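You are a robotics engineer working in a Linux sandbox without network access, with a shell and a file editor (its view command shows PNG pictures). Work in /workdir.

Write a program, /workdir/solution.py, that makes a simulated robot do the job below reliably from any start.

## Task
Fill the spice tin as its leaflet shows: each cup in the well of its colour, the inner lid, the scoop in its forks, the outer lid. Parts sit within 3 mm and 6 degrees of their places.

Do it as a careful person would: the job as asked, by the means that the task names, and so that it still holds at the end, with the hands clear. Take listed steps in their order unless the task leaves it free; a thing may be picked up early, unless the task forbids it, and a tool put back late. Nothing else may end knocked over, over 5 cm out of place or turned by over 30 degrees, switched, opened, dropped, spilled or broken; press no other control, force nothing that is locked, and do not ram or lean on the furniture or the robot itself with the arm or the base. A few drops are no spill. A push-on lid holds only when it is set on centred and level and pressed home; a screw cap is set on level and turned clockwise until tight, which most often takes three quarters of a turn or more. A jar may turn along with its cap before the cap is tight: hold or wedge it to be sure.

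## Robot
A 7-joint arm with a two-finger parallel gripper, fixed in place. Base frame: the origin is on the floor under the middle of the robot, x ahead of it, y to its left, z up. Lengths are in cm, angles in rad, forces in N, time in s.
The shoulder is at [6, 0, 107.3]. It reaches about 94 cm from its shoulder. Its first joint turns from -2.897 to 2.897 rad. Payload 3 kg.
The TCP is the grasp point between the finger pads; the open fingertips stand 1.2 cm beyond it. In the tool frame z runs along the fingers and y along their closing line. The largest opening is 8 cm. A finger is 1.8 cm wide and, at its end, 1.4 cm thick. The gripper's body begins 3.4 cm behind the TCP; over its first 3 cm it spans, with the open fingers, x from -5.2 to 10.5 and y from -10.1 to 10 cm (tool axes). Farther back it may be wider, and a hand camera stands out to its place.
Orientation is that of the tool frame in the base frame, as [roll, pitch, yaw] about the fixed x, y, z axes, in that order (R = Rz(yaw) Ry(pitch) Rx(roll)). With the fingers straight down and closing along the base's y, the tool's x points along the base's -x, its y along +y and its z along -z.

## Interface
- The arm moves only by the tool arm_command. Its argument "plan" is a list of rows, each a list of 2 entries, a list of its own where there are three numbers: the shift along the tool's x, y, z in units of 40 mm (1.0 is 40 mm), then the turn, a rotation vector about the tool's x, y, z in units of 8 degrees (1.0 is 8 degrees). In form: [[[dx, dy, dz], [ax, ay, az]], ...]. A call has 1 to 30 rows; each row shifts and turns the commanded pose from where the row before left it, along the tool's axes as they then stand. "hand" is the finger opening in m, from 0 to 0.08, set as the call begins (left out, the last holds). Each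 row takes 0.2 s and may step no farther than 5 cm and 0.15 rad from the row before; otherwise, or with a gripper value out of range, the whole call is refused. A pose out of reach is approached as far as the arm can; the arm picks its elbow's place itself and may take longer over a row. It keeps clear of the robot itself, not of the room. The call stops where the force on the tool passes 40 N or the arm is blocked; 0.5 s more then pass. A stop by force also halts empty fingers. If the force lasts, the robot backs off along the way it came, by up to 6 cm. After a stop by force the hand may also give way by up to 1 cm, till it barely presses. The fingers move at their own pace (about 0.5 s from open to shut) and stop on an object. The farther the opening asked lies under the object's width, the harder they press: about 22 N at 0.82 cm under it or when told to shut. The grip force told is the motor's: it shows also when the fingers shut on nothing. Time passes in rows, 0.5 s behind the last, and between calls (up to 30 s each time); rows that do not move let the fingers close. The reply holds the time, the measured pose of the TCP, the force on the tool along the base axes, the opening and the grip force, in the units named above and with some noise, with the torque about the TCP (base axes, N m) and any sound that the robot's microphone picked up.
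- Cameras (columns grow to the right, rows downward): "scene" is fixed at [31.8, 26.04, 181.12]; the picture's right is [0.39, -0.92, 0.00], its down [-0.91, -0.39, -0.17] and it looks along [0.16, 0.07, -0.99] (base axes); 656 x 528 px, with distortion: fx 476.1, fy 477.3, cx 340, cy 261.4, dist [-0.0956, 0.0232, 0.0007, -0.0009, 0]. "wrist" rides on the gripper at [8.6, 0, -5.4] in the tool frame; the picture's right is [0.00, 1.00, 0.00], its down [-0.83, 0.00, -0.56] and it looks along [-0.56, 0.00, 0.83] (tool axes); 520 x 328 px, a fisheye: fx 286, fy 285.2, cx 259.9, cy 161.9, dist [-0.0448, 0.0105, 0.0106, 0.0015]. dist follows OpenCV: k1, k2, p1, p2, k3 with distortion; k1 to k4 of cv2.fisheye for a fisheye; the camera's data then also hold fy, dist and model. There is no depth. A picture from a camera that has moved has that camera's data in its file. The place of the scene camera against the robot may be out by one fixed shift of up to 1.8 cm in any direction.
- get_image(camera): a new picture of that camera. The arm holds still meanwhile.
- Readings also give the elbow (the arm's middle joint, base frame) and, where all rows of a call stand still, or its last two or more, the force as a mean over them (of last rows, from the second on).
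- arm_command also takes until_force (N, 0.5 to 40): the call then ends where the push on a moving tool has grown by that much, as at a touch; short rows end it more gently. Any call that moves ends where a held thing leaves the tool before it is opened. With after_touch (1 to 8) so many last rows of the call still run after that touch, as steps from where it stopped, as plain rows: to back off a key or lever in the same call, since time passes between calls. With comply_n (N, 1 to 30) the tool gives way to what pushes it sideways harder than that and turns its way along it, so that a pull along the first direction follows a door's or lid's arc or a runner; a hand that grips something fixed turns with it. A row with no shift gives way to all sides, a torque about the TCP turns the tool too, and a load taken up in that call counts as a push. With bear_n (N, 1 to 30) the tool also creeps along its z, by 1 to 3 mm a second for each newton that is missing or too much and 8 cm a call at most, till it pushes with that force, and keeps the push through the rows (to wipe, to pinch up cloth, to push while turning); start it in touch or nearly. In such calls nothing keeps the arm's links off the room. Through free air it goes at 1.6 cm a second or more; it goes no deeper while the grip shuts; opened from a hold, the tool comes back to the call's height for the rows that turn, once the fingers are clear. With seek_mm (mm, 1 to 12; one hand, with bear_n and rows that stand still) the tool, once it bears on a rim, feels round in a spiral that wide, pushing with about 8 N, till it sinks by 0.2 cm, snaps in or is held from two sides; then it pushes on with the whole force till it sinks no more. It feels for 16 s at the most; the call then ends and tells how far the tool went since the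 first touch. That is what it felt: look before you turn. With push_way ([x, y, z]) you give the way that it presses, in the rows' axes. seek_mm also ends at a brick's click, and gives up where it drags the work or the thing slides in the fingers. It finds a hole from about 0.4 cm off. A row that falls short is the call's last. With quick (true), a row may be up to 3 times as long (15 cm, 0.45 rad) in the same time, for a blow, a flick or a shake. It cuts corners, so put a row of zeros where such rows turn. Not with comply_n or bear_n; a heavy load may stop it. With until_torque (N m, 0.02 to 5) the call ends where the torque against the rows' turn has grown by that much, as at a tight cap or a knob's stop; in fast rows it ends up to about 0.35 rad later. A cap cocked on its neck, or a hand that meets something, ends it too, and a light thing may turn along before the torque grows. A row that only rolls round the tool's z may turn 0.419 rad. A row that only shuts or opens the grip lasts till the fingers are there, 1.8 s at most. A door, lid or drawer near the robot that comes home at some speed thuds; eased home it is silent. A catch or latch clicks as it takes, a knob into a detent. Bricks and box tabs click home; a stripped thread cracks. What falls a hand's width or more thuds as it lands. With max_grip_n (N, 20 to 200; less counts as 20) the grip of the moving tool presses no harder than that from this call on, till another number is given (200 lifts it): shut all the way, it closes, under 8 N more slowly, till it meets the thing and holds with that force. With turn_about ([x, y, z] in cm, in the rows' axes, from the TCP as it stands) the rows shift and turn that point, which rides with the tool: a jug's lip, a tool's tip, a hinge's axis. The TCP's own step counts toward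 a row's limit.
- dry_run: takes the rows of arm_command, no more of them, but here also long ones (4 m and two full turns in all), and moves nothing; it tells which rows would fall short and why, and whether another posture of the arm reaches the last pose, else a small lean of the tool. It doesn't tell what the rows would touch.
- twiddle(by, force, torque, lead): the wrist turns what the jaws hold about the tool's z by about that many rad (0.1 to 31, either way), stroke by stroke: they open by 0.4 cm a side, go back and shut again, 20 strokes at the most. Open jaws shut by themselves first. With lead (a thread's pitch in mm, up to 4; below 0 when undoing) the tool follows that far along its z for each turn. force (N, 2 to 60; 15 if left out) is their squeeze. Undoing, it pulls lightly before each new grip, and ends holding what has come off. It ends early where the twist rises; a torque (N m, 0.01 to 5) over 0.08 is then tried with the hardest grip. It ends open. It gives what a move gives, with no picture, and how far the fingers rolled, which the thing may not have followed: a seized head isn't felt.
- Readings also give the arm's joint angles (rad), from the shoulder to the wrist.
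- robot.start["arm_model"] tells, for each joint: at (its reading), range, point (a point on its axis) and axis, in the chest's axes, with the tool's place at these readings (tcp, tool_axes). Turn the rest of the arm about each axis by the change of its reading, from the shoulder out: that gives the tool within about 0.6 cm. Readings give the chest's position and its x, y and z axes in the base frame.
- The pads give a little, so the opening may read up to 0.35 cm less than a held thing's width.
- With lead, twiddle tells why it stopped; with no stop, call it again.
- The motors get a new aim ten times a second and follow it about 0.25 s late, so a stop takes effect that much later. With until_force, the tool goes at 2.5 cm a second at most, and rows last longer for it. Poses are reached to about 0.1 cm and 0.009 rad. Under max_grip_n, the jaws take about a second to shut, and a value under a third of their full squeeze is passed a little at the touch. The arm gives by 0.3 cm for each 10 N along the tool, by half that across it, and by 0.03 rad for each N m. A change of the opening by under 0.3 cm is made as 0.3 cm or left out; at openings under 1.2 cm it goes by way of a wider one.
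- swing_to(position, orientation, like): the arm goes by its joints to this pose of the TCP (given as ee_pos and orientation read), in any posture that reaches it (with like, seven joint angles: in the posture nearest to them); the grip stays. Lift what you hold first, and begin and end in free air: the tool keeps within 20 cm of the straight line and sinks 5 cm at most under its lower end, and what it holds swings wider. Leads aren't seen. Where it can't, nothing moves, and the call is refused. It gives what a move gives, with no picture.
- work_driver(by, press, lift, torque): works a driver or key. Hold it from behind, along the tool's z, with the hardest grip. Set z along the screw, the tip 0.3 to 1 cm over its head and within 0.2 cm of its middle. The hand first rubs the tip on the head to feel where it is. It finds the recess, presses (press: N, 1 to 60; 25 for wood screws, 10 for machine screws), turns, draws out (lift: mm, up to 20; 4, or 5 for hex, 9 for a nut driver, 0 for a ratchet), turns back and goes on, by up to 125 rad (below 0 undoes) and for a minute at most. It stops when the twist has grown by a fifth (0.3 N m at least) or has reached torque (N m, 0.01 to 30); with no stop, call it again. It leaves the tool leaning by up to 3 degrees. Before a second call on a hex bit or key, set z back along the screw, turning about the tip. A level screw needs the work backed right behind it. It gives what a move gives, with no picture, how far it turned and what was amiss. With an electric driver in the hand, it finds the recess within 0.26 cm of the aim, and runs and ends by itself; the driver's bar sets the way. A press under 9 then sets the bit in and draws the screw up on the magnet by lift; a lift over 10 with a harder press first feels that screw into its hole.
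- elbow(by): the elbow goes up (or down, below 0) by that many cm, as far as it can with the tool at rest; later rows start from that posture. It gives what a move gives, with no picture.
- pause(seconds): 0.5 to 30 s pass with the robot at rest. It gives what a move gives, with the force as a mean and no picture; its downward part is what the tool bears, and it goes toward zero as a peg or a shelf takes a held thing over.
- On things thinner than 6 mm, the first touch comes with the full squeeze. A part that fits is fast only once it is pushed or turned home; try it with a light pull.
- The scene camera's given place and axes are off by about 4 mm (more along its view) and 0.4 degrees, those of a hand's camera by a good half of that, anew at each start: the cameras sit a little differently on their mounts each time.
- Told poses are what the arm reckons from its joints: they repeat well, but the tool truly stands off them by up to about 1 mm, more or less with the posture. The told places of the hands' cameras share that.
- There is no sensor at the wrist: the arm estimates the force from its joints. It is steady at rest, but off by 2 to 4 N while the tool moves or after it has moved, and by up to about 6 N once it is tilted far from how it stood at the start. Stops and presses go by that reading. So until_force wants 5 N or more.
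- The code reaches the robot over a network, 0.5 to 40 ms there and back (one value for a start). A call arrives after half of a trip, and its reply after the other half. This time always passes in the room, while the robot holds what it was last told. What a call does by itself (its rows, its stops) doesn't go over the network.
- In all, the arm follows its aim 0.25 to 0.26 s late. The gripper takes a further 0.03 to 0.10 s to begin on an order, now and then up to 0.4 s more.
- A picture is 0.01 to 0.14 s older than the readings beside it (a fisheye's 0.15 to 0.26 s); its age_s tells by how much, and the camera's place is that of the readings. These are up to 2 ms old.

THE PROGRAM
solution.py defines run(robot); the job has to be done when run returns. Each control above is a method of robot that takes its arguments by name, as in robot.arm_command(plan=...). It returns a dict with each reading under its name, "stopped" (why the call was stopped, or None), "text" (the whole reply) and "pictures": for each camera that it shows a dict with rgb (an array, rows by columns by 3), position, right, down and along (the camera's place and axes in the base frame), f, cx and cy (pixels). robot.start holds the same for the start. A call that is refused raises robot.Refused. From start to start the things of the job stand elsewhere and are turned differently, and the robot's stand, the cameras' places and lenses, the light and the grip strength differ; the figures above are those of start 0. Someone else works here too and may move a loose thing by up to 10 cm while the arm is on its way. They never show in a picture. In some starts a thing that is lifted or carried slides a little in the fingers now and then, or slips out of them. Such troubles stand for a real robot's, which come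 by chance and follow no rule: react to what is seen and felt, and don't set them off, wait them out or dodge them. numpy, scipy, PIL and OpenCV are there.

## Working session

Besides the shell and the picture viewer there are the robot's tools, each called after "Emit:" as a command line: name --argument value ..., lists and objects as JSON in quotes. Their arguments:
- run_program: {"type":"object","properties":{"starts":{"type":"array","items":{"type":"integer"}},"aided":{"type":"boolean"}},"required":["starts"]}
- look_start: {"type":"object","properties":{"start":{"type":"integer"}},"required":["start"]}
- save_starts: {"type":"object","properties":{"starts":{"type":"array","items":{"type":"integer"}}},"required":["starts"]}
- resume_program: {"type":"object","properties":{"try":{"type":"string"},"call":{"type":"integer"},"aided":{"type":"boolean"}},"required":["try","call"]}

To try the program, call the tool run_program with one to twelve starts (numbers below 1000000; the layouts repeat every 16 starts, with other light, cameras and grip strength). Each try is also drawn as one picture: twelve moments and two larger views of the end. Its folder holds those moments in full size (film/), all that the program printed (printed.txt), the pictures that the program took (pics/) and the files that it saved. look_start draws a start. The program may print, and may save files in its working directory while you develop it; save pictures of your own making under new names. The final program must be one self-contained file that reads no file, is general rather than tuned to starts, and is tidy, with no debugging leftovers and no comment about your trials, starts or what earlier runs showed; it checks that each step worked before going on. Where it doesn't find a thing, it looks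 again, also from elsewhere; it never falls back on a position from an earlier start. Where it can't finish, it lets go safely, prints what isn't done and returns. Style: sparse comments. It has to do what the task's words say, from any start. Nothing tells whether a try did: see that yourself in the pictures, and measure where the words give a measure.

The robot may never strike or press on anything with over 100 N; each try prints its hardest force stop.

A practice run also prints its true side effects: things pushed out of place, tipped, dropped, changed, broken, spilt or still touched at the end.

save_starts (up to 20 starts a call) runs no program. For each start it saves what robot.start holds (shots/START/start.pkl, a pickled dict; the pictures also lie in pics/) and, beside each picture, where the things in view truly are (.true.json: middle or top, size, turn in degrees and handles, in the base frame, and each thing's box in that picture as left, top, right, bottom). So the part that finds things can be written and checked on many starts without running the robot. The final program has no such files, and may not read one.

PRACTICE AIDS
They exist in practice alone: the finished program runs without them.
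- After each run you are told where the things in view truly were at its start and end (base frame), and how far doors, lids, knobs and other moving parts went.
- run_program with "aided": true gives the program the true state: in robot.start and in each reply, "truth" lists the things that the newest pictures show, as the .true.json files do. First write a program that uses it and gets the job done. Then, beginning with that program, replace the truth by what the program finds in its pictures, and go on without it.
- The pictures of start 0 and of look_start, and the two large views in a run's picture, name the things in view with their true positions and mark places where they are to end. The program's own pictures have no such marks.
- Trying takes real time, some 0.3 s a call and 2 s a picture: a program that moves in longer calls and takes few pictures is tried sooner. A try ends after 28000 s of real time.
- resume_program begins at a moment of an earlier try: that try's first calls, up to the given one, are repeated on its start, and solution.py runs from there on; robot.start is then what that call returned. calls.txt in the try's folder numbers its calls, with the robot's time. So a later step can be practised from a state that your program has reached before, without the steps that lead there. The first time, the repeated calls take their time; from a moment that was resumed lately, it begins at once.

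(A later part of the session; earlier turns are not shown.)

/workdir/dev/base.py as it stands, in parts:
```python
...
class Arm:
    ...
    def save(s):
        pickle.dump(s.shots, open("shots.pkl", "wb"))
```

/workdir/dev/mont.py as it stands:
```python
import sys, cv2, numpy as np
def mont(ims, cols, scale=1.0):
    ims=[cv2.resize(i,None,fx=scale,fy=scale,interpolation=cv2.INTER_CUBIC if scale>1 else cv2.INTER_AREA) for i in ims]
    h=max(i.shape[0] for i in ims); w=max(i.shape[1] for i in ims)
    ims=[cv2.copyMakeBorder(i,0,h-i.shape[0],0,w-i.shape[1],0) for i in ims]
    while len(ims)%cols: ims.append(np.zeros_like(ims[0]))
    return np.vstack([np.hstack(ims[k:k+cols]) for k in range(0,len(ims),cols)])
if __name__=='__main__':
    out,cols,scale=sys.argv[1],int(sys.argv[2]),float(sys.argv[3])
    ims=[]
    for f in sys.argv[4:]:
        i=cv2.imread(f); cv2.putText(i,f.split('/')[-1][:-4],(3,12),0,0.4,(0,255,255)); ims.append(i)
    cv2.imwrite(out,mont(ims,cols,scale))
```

View /tmp/a.png

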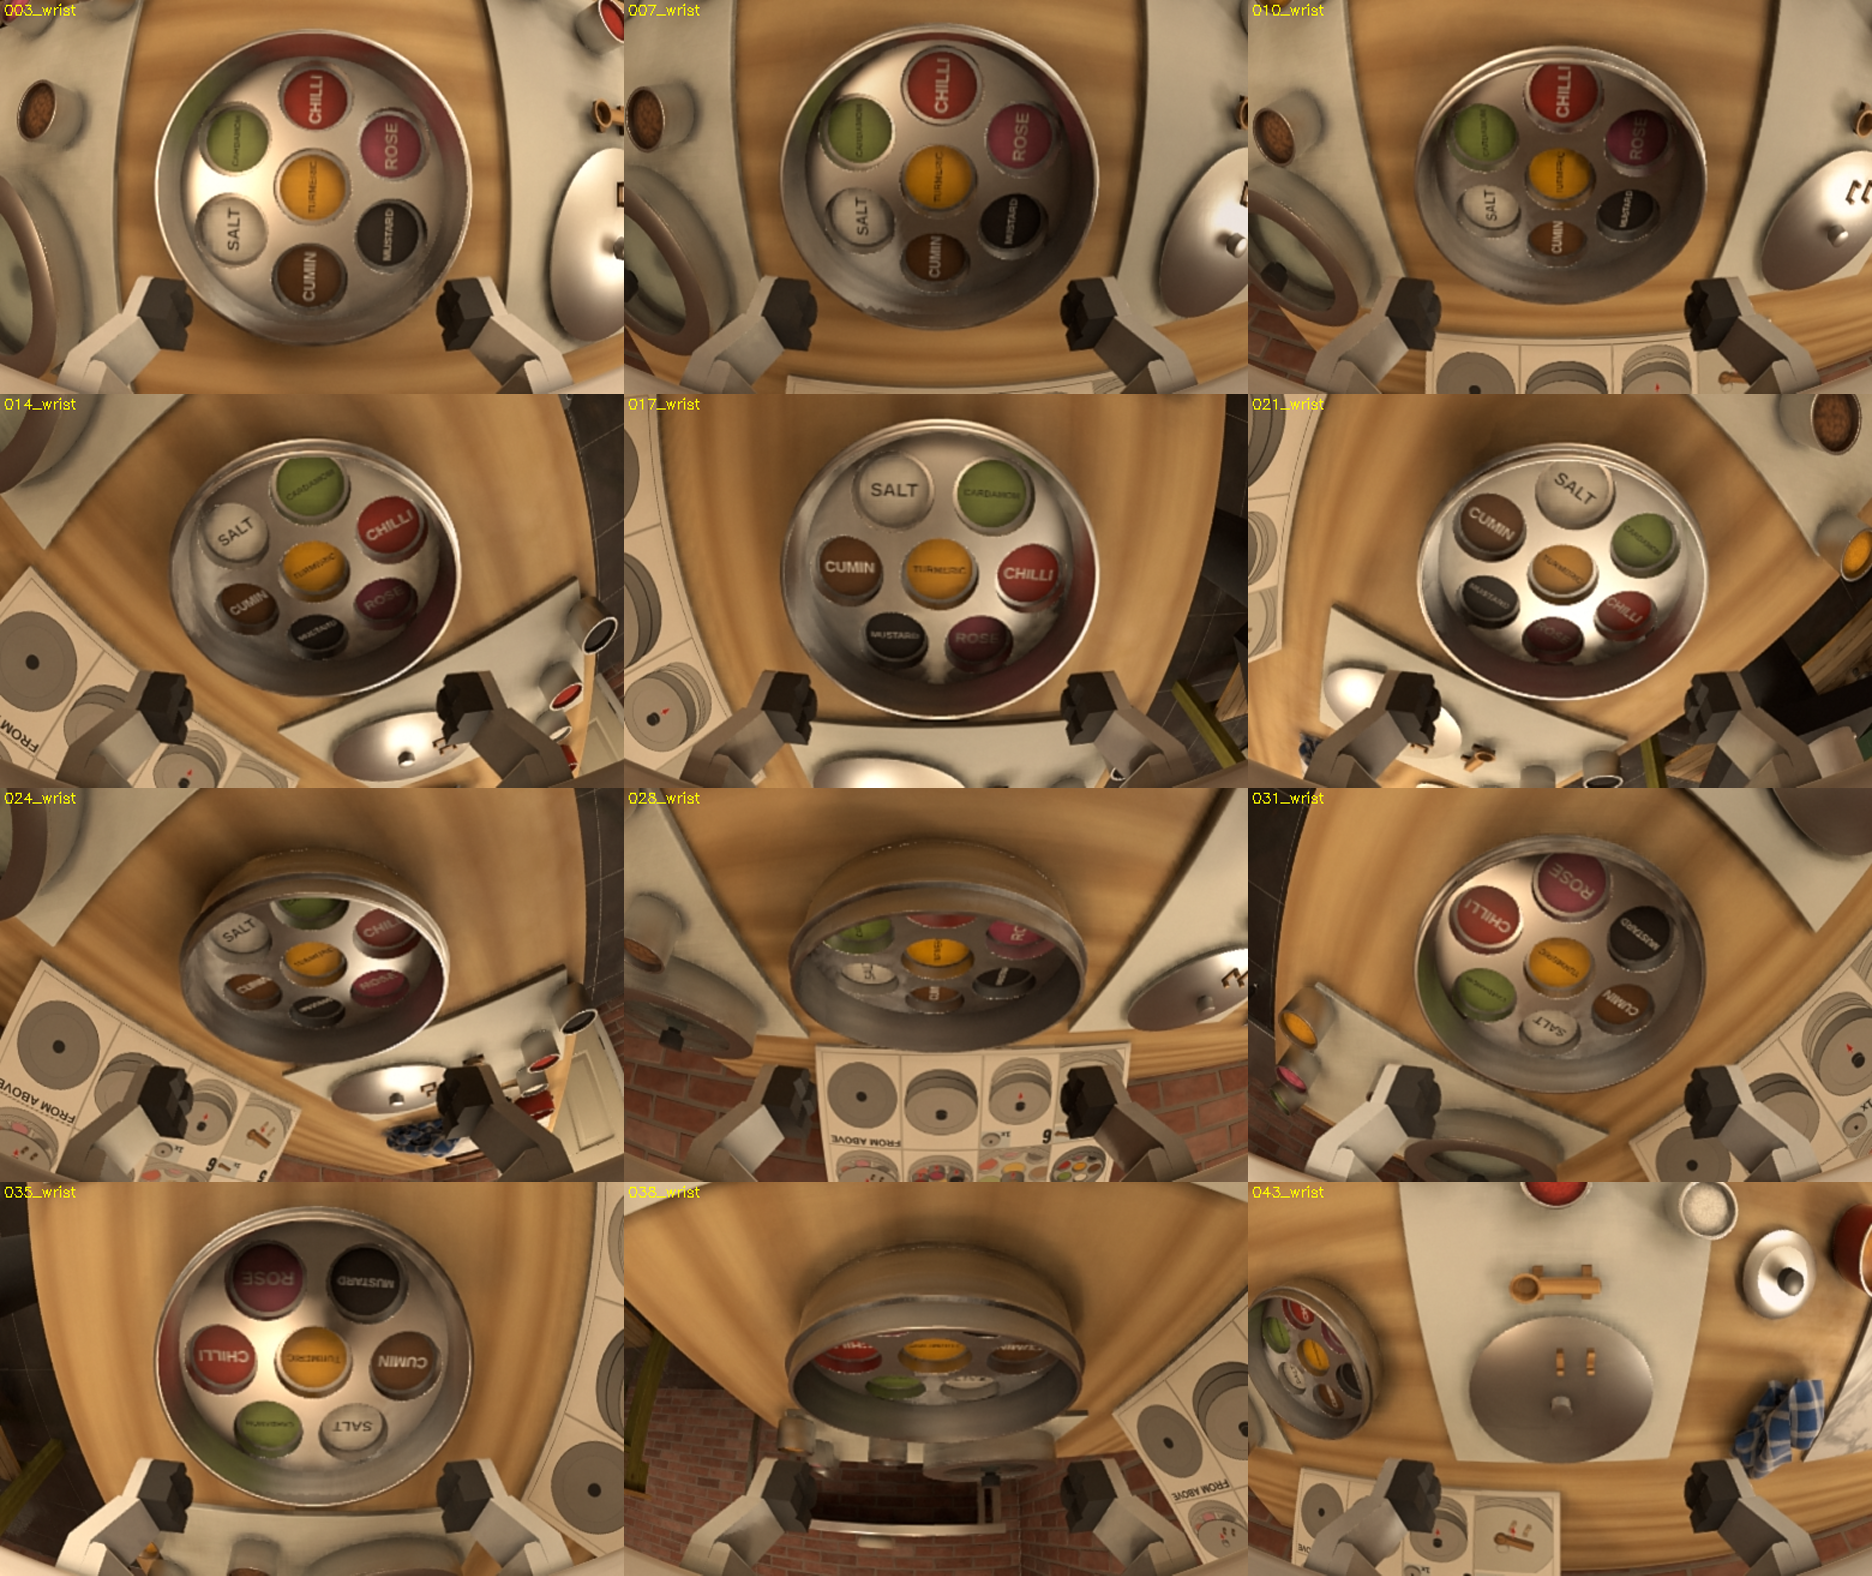

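View /tmp/b.png

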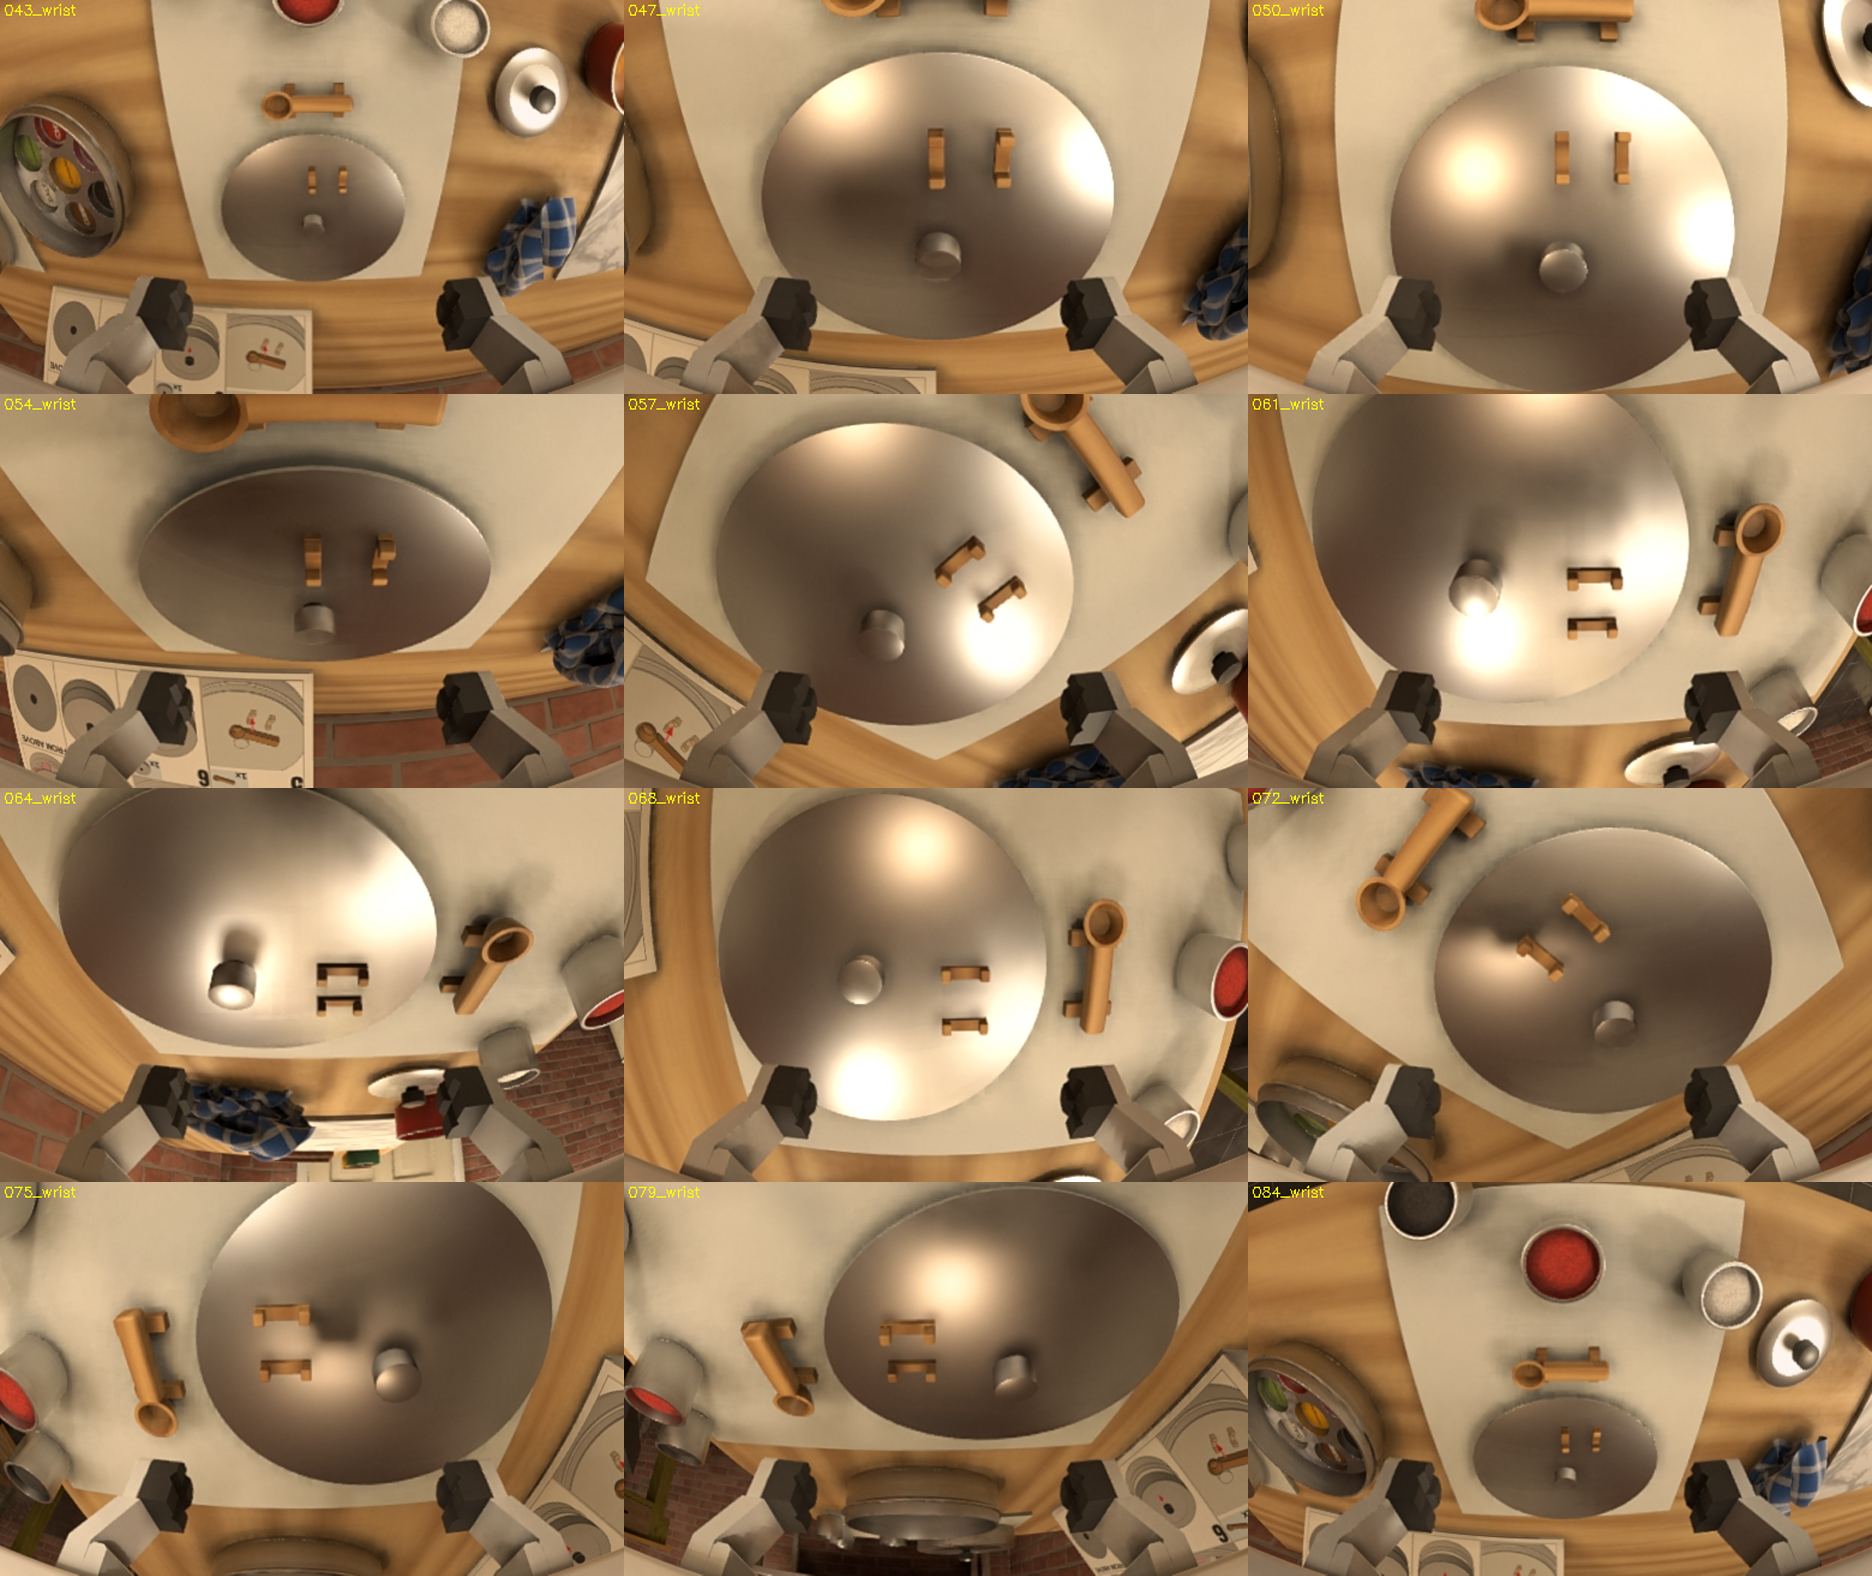

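View /tmp/c.png

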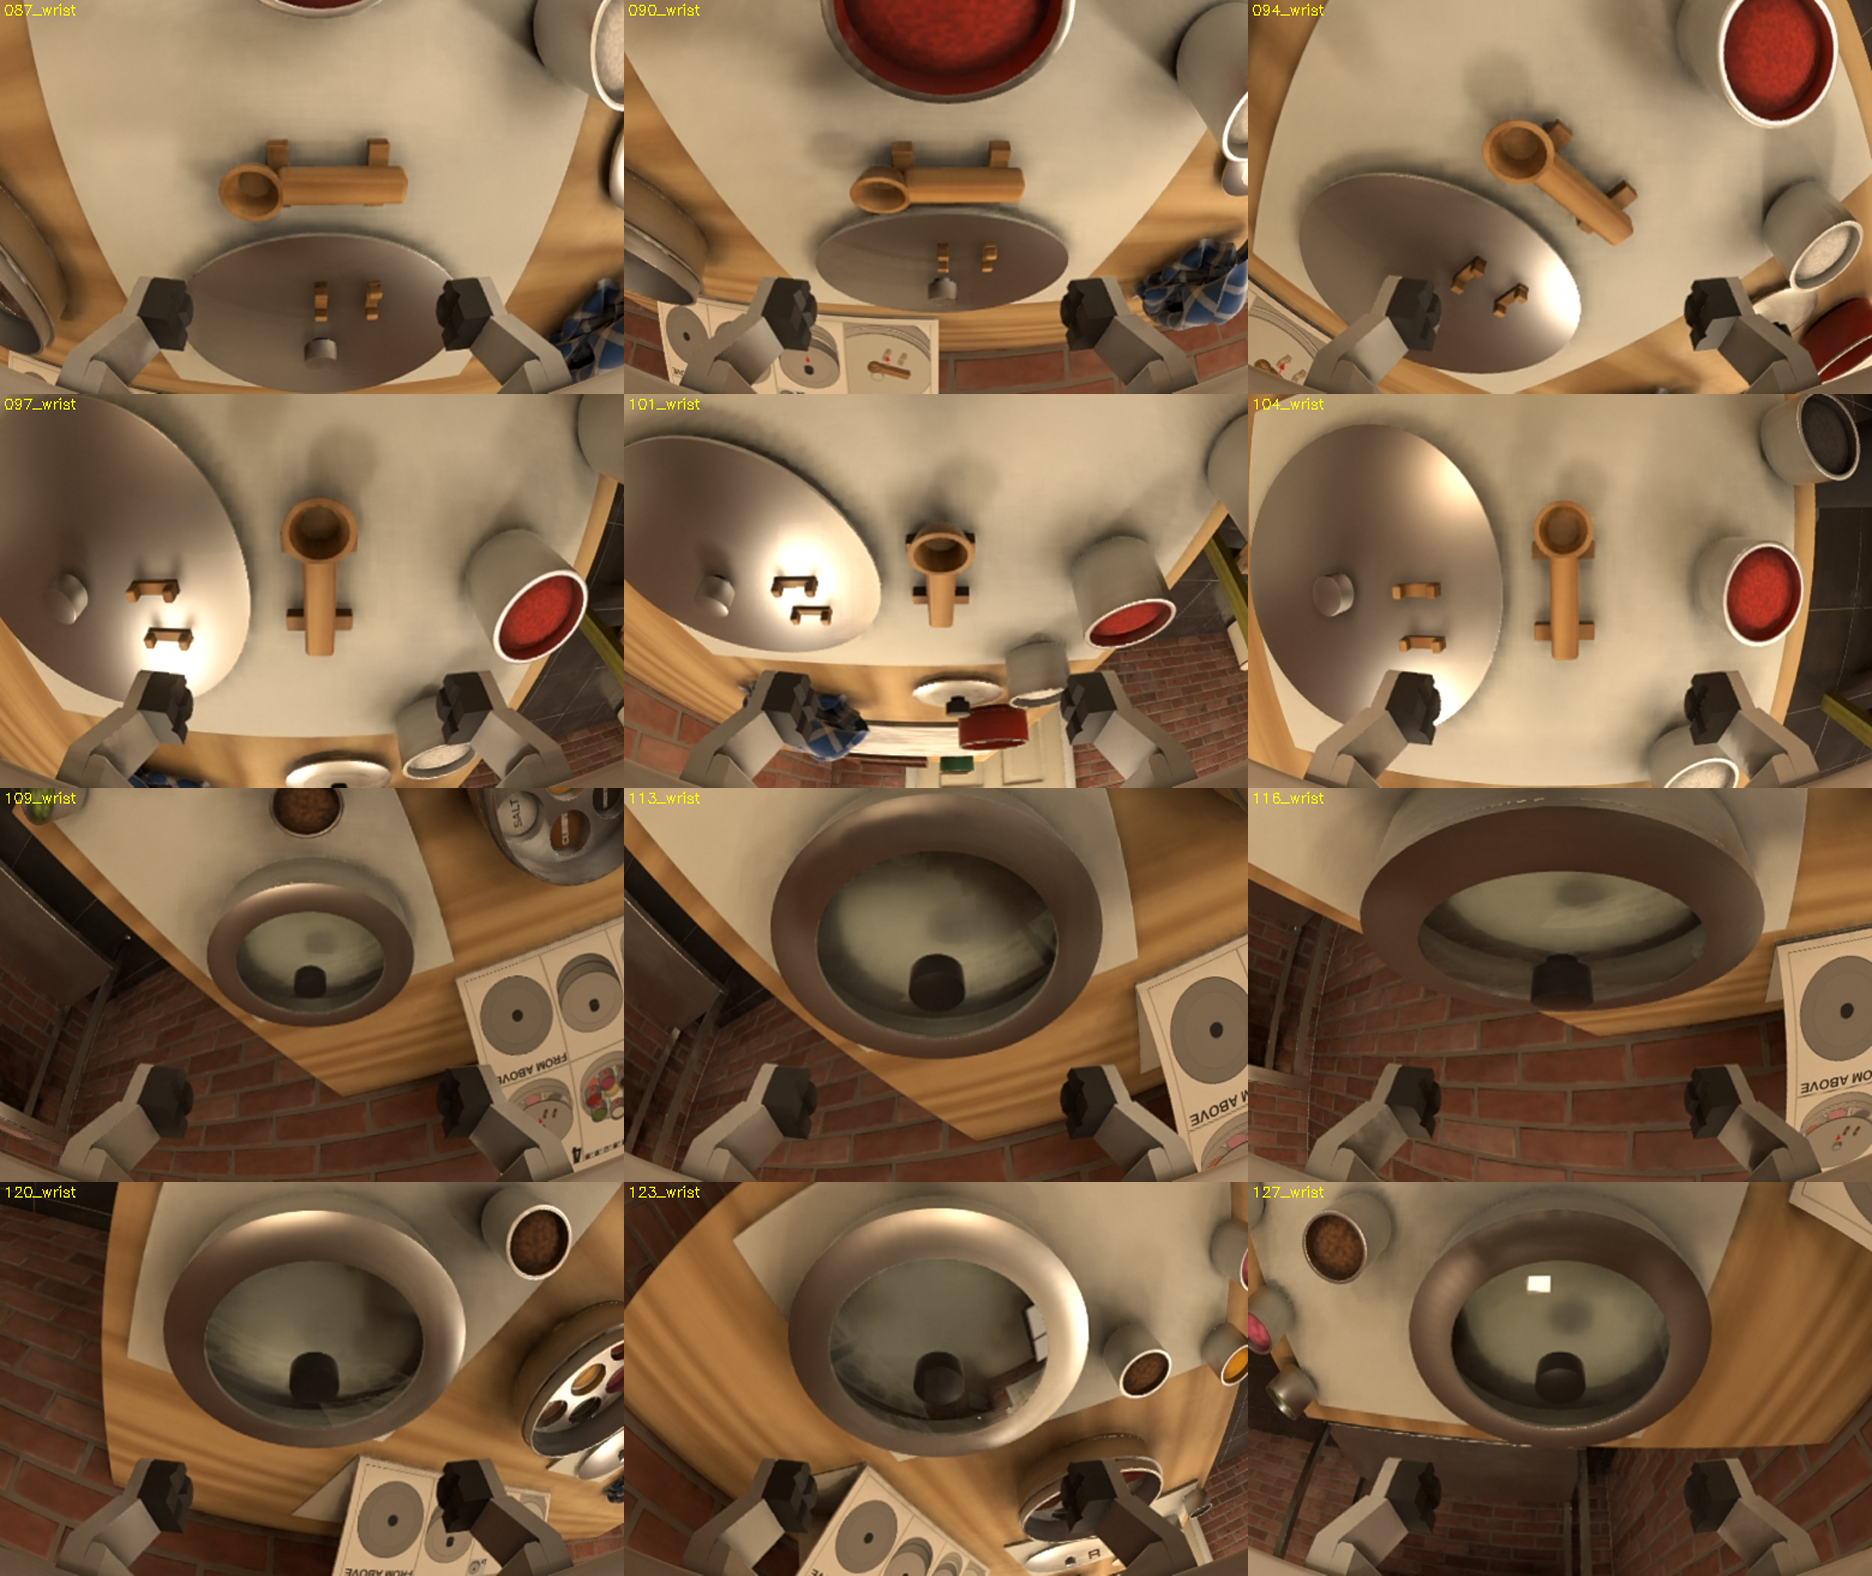

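```bash
cd /workdir && cat > dev/vis.py <<'EOF'
import pickle, json, glob
import numpy as np, cv2
from scipy.spatial.transform import Rotation as Rot
np.set_printoptions(precision=3, suppress=True, linewidth=200)

class View:
    def __init__(s, pic):
        s.rgb = np.asarray(pic["rgb"]); s.pic = pic
        s.pos = np.array(pic["position"], float)
        s.axes = Rot.from_matrix(np.array([pic["right"], pic["down"], pic["along"]]).T).as_matrix()
        s.f = np.array([pic["f"], pic.get("fy", pic["f"])]); s.c = np.array([pic["cx"], pic["cy"]])
        s.k = np.array(pic["dist"]); s.fish = pic["model"] == "fisheye"
        s.img = cv2.GaussianBlur(s.rgb.astype(np.float32), (0, 0), 0.6)
    def frame(s, m):
        return s.pos + s.axes @ m[:3], s.axes @ Rot.from_rotvec(m[3:]).as_matrix()
    def project(s, P, m=np.zeros(6)):
        p, A = s.frame(m)
        q = (P - p) @ A
        r = np.hypot(q[..., 0], q[..., 1]) + 1e-9
        t = np.arctan2(r, q[..., 2]); t2 = t * t
        td = t * (1 + t2 * (s.k[0] + t2 * (s.k[1] + t2 * (s.k[2] + t2 * s.k[3]))))
        return q[..., :2] * (td / r)[..., None] * s.f + s.c
    def rays(s, uv, m=np.zeros(6)):
        d = (np.asarray(uv, float) - s.c) / s.f
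        td = np.linalg.norm(d, axis=-1) + 1e-12; t = td.copy()
        for _ in range(8):
            t2 = t * t
            t = td / (1 + t2 * (s.k[0] + t2 * (s.k[1] + t2 * (s.k[2] + t2 * s.k[3]))))
        q = np.concatenate([d * (np.sin(t) / td)[..., None], np.cos(t)[..., None]], -1)
        return q @ s.frame(m)[1].T
    def sample(s, uv):
        uv = uv.astype(np.float32)
        return cv2.remap(s.img, uv[..., 0], uv[..., 1], cv2.INTER_LINEAR, borderMode=cv2.BORDER_REPLICATE)

def load(run):
    return [View(r["pictures"]["wrist"]) for r in pickle.load(open(f"/workdir/runs/{run}/shots.pkl", "rb")) if "wrist" in r["pictures"]]

def circle(c, r, n=48, R=np.eye(3)):
    a = np.arange(n) * 2 * np.pi / n
    u = np.stack([np.cos(a), np.sin(a), 0 * a], 1)
    t = np.stack([-np.sin(a), np.cos(a), 0 * a], 1)
    return np.asarray(c) + r * u @ R.T, t @ R.T

def segment(a, b, n=6):
    a, b = np.array(a, float), np.array(b, float)
    f = (np.arange(n) + 1) / (n + 1)
    return a + f[:, None] * (b - a), np.tile((b - a) / np.linalg.norm(b - a), (n, 1))

def fit(views, model, x0, sig, reaches=(8, 5, 3, 2, 2, 1.5), verbose=False):
    """x[:6] is the mount. model(x, view) -> P, T, visible"""
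    x0 = np.array(x0, float); x = x0.copy(); sig = np.array(sig, float)
    for reach in reaches:
        obs = []
        for v in views:
            P, T, vis = model(x, v)
            uv = v.project(P, x[:6]); t = v.project(P + 0.01 * T, x[:6]) - uv
            t /= np.linalg.norm(t, axis=1, keepdims=True) + 1e-12
            n = np.stack([-t[:, 1], t[:, 0]], 1)
            s = np.arange(-reach - 1, reach + 1.01, 0.25)
            prof = v.sample(uv[:, None] + n[:, None] * s[None, :, None])
            g = np.linalg.norm(prof[:, 4:] - prof[:, :-4], axis=2); sg = s[2:-2]
            peak = np.zeros_like(g, bool); peak[:, 1:-1] = (g[:, 1:-1] >= g[:, :-2]) & (g[:, 1:-1] > g[:, 2:])
            sc = g * peak * np.exp(-0.5 * (sg / reach) ** 2)
            k = np.clip(sc.argmax(1), 1, len(sg) - 2); i = np.arange(len(k))
            a, b, c = g[i, k - 1], g[i, k], g[i, k + 1]
            off = sg[k] + 0.25 * np.clip(0.5 * (a - c) / (a - 2 * b + c - 1e-9), -1, 1)
            h, w = v.rgb.shape[:2]
            ok = vis & (sc.max(1) > 4) & (uv[:, 0] > 3) & (uv[:, 0] < w - 4) & (uv[:, 1] > 3) & (uv[:, 1] < h - 4)
            ok &= ~((uv[:, 1] > 225) & (np.abs(uv[:, 0] - 260) > 92))
            obs.append((ok, uv + n * off[:, None], n, np.sqrt(np.minimum(b / 15, 1))))
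        def res(x):
            return np.concatenate([(((v.project(model(x, v)[0], x[:6]) - q) * n).sum(1))[ok] for v, (ok, q, n, w) in zip(views, obs)])
        w0 = np.concatenate([w[ok] for ok, q, n, w in obs])
        r = res(x)
        J = np.stack([(res(x + 1e-4 * e) - r) / 1e-4 for e in np.eye(len(x))], 1)
        d = np.zeros(len(x))
        for it in range(8):
            w = w0 ** 2 / (1 + ((r + J @ d) / (0.3 * reach)) ** 2)
            H = J.T @ (J * w[:, None]) + np.diag(1 / sig ** 2)
            d = -np.linalg.solve(H, J.T @ (w * r) + (x - x0) / sig ** 2)
        x = x + d
        if verbose: print(reach, len(r), np.median(np.abs(r + J @ d)).round(3), x)
    return x, np.median(np.abs(r + J @ d))

def draw(v, P, m, scale=3, box=None, vis=None, col=(0, 255, 255)):
    im = cv2.resize(v.rgb[..., ::-1], None, fx=scale, fy=scale, interpolation=cv2.INTER_CUBIC)
    uv = (v.project(P, m) + 0.5) * scale - 0.5
    if vis is not None: uv = uv[vis]
    for u in uv: cv2.circle(im, tuple(np.round(u * 16).astype(int)), 16, col, -1, cv2.LINE_AA, 4)
    if box == "auto":
        lo = np.maximum(uv.min(0) - 25, 0).astype(int); hi = (uv.max(0) + 25).astype(int)
        im = im[lo[1]:hi[1], lo[0]:hi[0]]
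    return im
EOF
cat > dev/m1.py <<'EOF'
from vis import *
from mont import mont
V = load("004_start14")
tv = [V[i] for i in (0,1,2,3,4,5,8,9)]
def through(P, eye, c, z, r):
    s = (z - P[:, 2]) / (eye[2] - P[:, 2])
    q = P + s[:, None] * (eye - P)
    return np.hypot(q[:, 0] - c[0], q[:, 1] - c[1]) < r
def model(x, v):
    c = x[6:8]; yaw = x[8]; ring, rl, zl, rw, zw, rr, zr = x[9:16]
    Ps, Ts, Vs = [], [], []
    for k in range(7):
        w = c + (ring * np.array([np.cos(yaw + k * np.pi / 3), np.sin(yaw + k * np.pi / 3)]) if k < 6 else 0)
        P, T = circle([*w, zl], rl, 32); Ps += [P]; Ts += [T]; Vs += [through(P, v.pos, w, zw, rw - 0.1) & through(P, v.pos, c, zr, 8.6)]
        P, T = circle([*w, zw], rw, 32); Ps += [P]; Ts += [T]; Vs += [through(P, v.pos, c, zr, 8.6)]
    P, T = circle([*c, zr], rr, 96); Ps += [P]; Ts += [T]; Vs += [np.ones(96, bool)]
    return np.vstack(Ps), np.vstack(Ts), np.concatenate(Vs)
x0 = [0]*6 + [52.1, 41.8, np.radians(-137), 6.0, 2.0, 74.3, 2.45, 75.0, 9.0, 78.8]
sig = [.3]*3 + [.005]*3 + [1]*10
x, e = fit(tv, model, x0, sig, verbose=True, reaches=(6,5,4,3,3,2,2,1.5,1.5))
np.save("/tmp/x14.npy", x)
cv2.imwrite("/tmp/a.png", mont([draw(v, model(x, v)[0], x[:6], 3, "auto", model(x, v)[2]) for v in (tv[0], tv[2], tv[4], V[7])], 2))
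EOF
cd dev && time python3 m1.py
```

```text
6 4085 0.674 [-0.106  0.226 -0.18  -0.001  0.005  0.002 52.04  41.72  -2.394  5.961  2.134 74.29   2.417 75.203  8.801 78.867]
5 3793 0.481 [-0.095  0.316 -0.182  0.001  0.005 -0.001 52.034 41.708 -2.393  5.943  2.167 74.243  2.42  75.289  8.727 78.905]
4 3711 0.409 [-0.062  0.331 -0.004  0.001  0.003 -0.001 52.036 41.709 -2.393  5.89   2.14  74.281  2.402 75.31   8.637 78.874]
3 3726 0.34 [-0.061  0.312  0.102  0.     0.003 -0.001 52.036 41.709 -2.394  5.862  2.117 74.311  2.395 75.314  8.588 78.84 ]
3 3759 0.33 [-0.056  0.295  0.153 -0.001  0.003 -0.001 52.036 41.71  -2.394  5.847  2.11  74.319  2.39  75.318  8.568 78.812]
2 3722 0.283 [-0.055  0.267  0.203 -0.002  0.003  0.    52.035 41.71  -2.395  5.832  2.098 74.343  2.387 75.322  8.544 78.764]
2 3736 0.272 [-0.062  0.27   0.167 -0.002  0.004  0.001 52.033 41.71  -2.395  5.842  2.102 74.338  2.391 75.32   8.556 78.762]
1.5 3669 0.261 [-0.054  0.261  0.171 -0.002  0.003  0.001 52.032 41.71  -2.396  5.841  2.1   74.343  2.392 75.318  8.553 78.748]
1.5 3662 0.259 [-0.055  0.259  0.171 -0.002  0.003  0.001 52.032 41.71  -2.396  5.841  2.101 74.339  2.392 75.317  8.553 78.744]
real	0m1.303s
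user	0m1.305s
sys	0m0.168s
```

View /tmp/a.png

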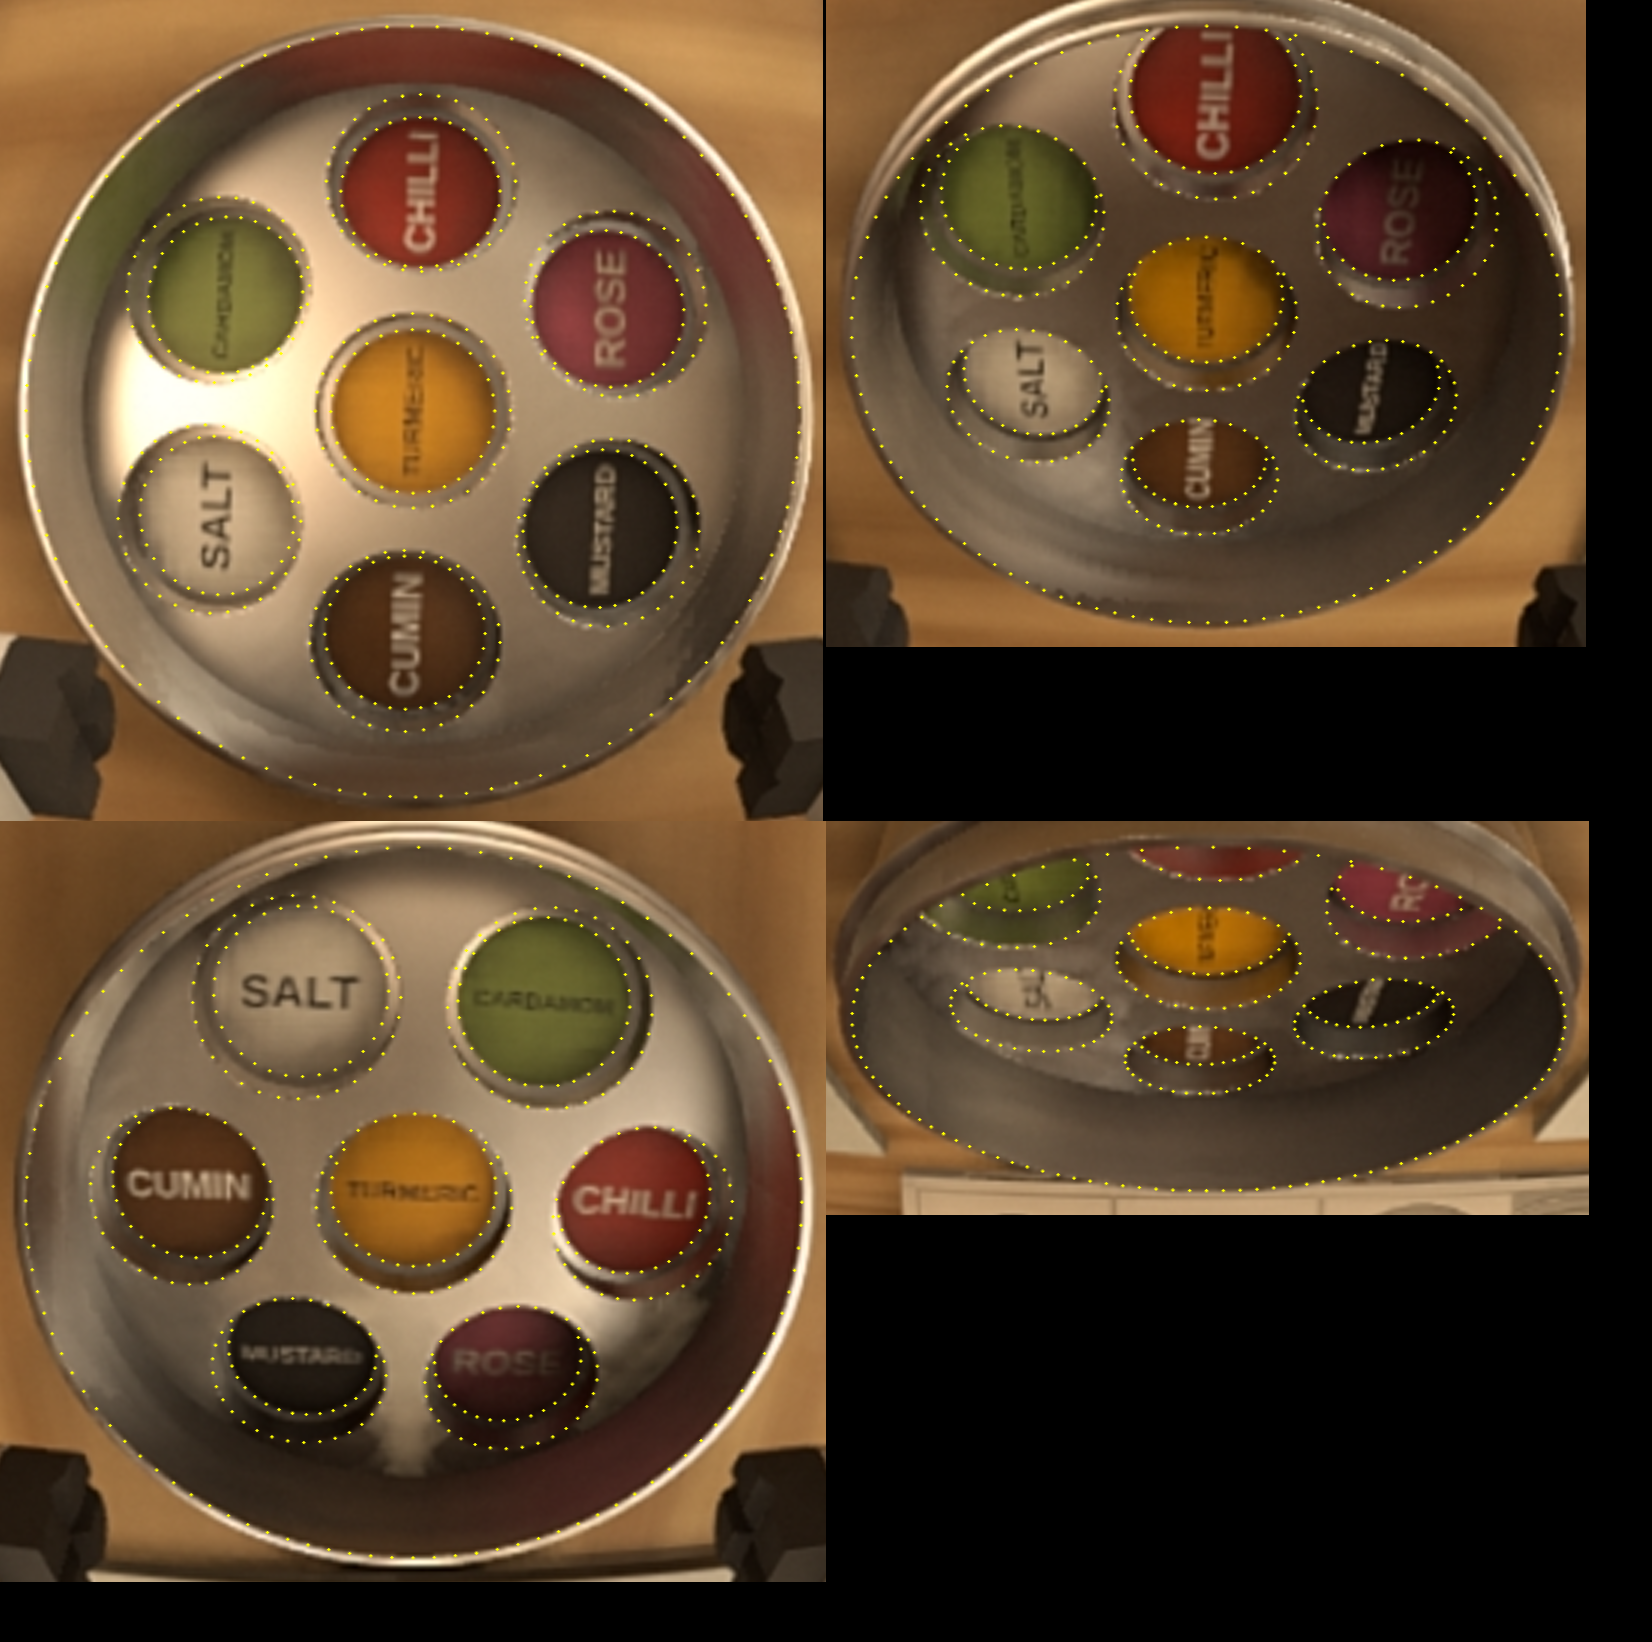

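```bash
cd /workdir/dev && cat > m2.py <<'EOF'
from vis import *
from mont import mont
def through(P, eye, c, z, r):
    s = (z - P[:, 2]) / (eye[2] - P[:, 2])
    q = P + s[:, None] * (eye - P)
    return np.hypot(q[:, 0] - c[0], q[:, 1] - c[1]) < r
def model(x, v):
    c = x[6:8]; yaw = x[8]; ring, rl, zl, rw, zw, rr, zr = x[9:16]
    Ps, Ts, Vs = [], [], []
    for k in range(7):
        w = c + (ring * np.array([np.cos(yaw + k * np.pi / 3), np.sin(yaw + k * np.pi / 3)]) if k < 6 else 0)
        P, T = circle([*w, zl], rl, 32); Ps += [P]; Ts += [T]; Vs += [through(P, v.pos, w, zw, rw - 0.15) & through(P, v.pos, c, zr, 8.3)]
        P, T = circle([*w, zw], rw, 32); Ps += [P]; Ts += [T]; Vs += [through(P, v.pos, c, zr, 8.3)]
    P, T = circle([*c, zr], rr, 96); Ps += [P]; Ts += [T]; Vs += [np.ones(96, bool)]
    return np.vstack(Ps), np.vstack(Ts), np.concatenate(Vs)
if __name__ == "__main__":
    V0 = load("003_start0"); V = load("004_start14")
    sig = [.3]*3 + [.005]*3 + [1]*10
    x0 = [0]*6 + [53, 28.9, np.radians(51), 5.9, 2.1, 74.3, 2.4, 75.3, 8.65, 78.8]
    x, e = fit(V0[:5], model, x0, sig, verbose=True, reaches=(4,3,2,2,1.5,1.5,1.5)); np.save("/tmp/x0.npy", x)
    x0 = [0]*6 + [52.1, 41.8, np.radians(-137), 5.9, 2.1, 74.3, 2.4, 75.3, 8.65, 78.8]
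    x, e = fit(V[:12]+[V[22]], model, x0, sig, verbose=True, reaches=(5,4,3,2,2,1.5,1.5,1.5)); np.save("/tmp/x14.npy", x)
    # profile views: silhouette of the side in the (r,z) half-plane square to the view
    ims=[]
    for v in (V[7], V[10], V[6]):
        c = np.array([*x[6:8], 0]); d = c - v.pos; d[2] = 0; D=np.linalg.norm(d); d /= D; s = np.array([-d[1], d[0], 0])
        a = np.arccos(9.0/D) if D>9 else 1
        for sg in (1,-1):
            u = -d*np.cos(a) + sg*s*np.sin(a)
            r, z = np.meshgrid(np.arange(7.5, 10.5, .01), np.arange(79.5, 73.5, -.01))
            P = c + r[..., None] * u + z[..., None] * np.array([0, 0, 1])
            im = v.sample(v.project(P, x[:6]))[..., ::-1].copy(); im=np.clip(im*1.6,0,255).astype(np.uint8)
            for rr in (8.5, 9, 9.5): im[::8, int((rr - 7.5) * 100)] = (0,255,255)
            for zz in range(74, 80): im[int((79.5 - zz) * 100), ::8] = (0,255,255)
            ims.append(im)
    cv2.imwrite("/tmp/a.png", mont(ims, 6))
EOF
python3 m2.py
```

```text
4 2253 0.834 [-0.093 -0.291  0.034  0.003  0.005 -0.008 52.907 28.742  0.898  5.816  2.147 74.298  2.316 75.391  8.606 78.86 ]
3 2142 0.559 [-0.101 -0.237  0.056  0.002  0.005 -0.009 53.031 28.824  0.899  5.766  2.086 74.414  2.34  75.427  8.628 78.852]
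2 2224 0.398 [-0.082 -0.162 -0.02   0.001  0.005 -0.009 53.103 28.906  0.9    5.772  2.077 74.468  2.36  75.456  8.652 78.927]
2 2260 0.372 [-0.088 -0.104 -0.129  0.001  0.005 -0.008 53.159 28.954  0.899  5.797  2.084 74.489  2.374 75.485  8.676 79.001]
1.5 2224 0.341 [-0.068 -0.075 -0.205  0.     0.005 -0.007 53.172 28.991  0.898  5.814  2.09  74.498  2.385 75.496  8.704 79.044]
1.5 2219 0.338 [-0.068 -0.062 -0.226  0.     0.005 -0.007 53.183 29.002  0.898  5.819  2.093 74.5    2.387 75.501  8.714 79.054]
1.5 2221 0.334 [-0.068 -0.057 -0.234  0.     0.005 -0.006 53.186 29.004  0.898  5.821  2.093 74.504  2.389 75.502  8.719 79.058]
5 5141 0.787 [-0.184  0.205  0.142 -0.002  0.009 -0.004 52.047 41.726 -2.387  5.842  2.138 74.287  2.362 75.263  8.601 78.816]
4 5075 0.428 [-0.149  0.34   0.216  0.002  0.008 -0.004 52.039 41.707 -2.389  5.827  2.11  74.314  2.377 75.312  8.552 78.813]
3 5160 0.355 [-0.132  0.335  0.236  0.001  0.007 -0.004 52.04  41.706 -2.39   5.824  2.098 74.334  2.379 75.324  8.537 78.791]
2 5141 0.308 [-0.128  0.319  0.239  0.     0.007 -0.004 52.038 41.707 -2.39   5.821  2.093 74.347  2.382 75.329  8.524 78.773]
2 5158 0.3 [-0.129  0.318  0.235  0.     0.007 -0.003 52.036 41.707 -2.391  5.821  2.094 74.348  2.382 75.33   8.523 78.767]
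1.5 5088 0.283 [-0.123  0.307  0.246 -0.     0.006 -0.003 52.035 41.707 -2.391  5.817  2.092 74.351  2.382 75.33   8.516 78.755]
1.5 5086 0.28 [-0.117  0.302  0.25  -0.     0.006 -0.003 52.035 41.707 -2.391  5.816  2.091 74.353  2.381 75.332  8.514 78.752]
1.5 5091 0.276 [-0.115  0.305  0.256 -0.     0.006 -0.003 52.034 41.707 -2.391  5.815  2.09  74.353  2.381 75.33   8.512 78.748]
```

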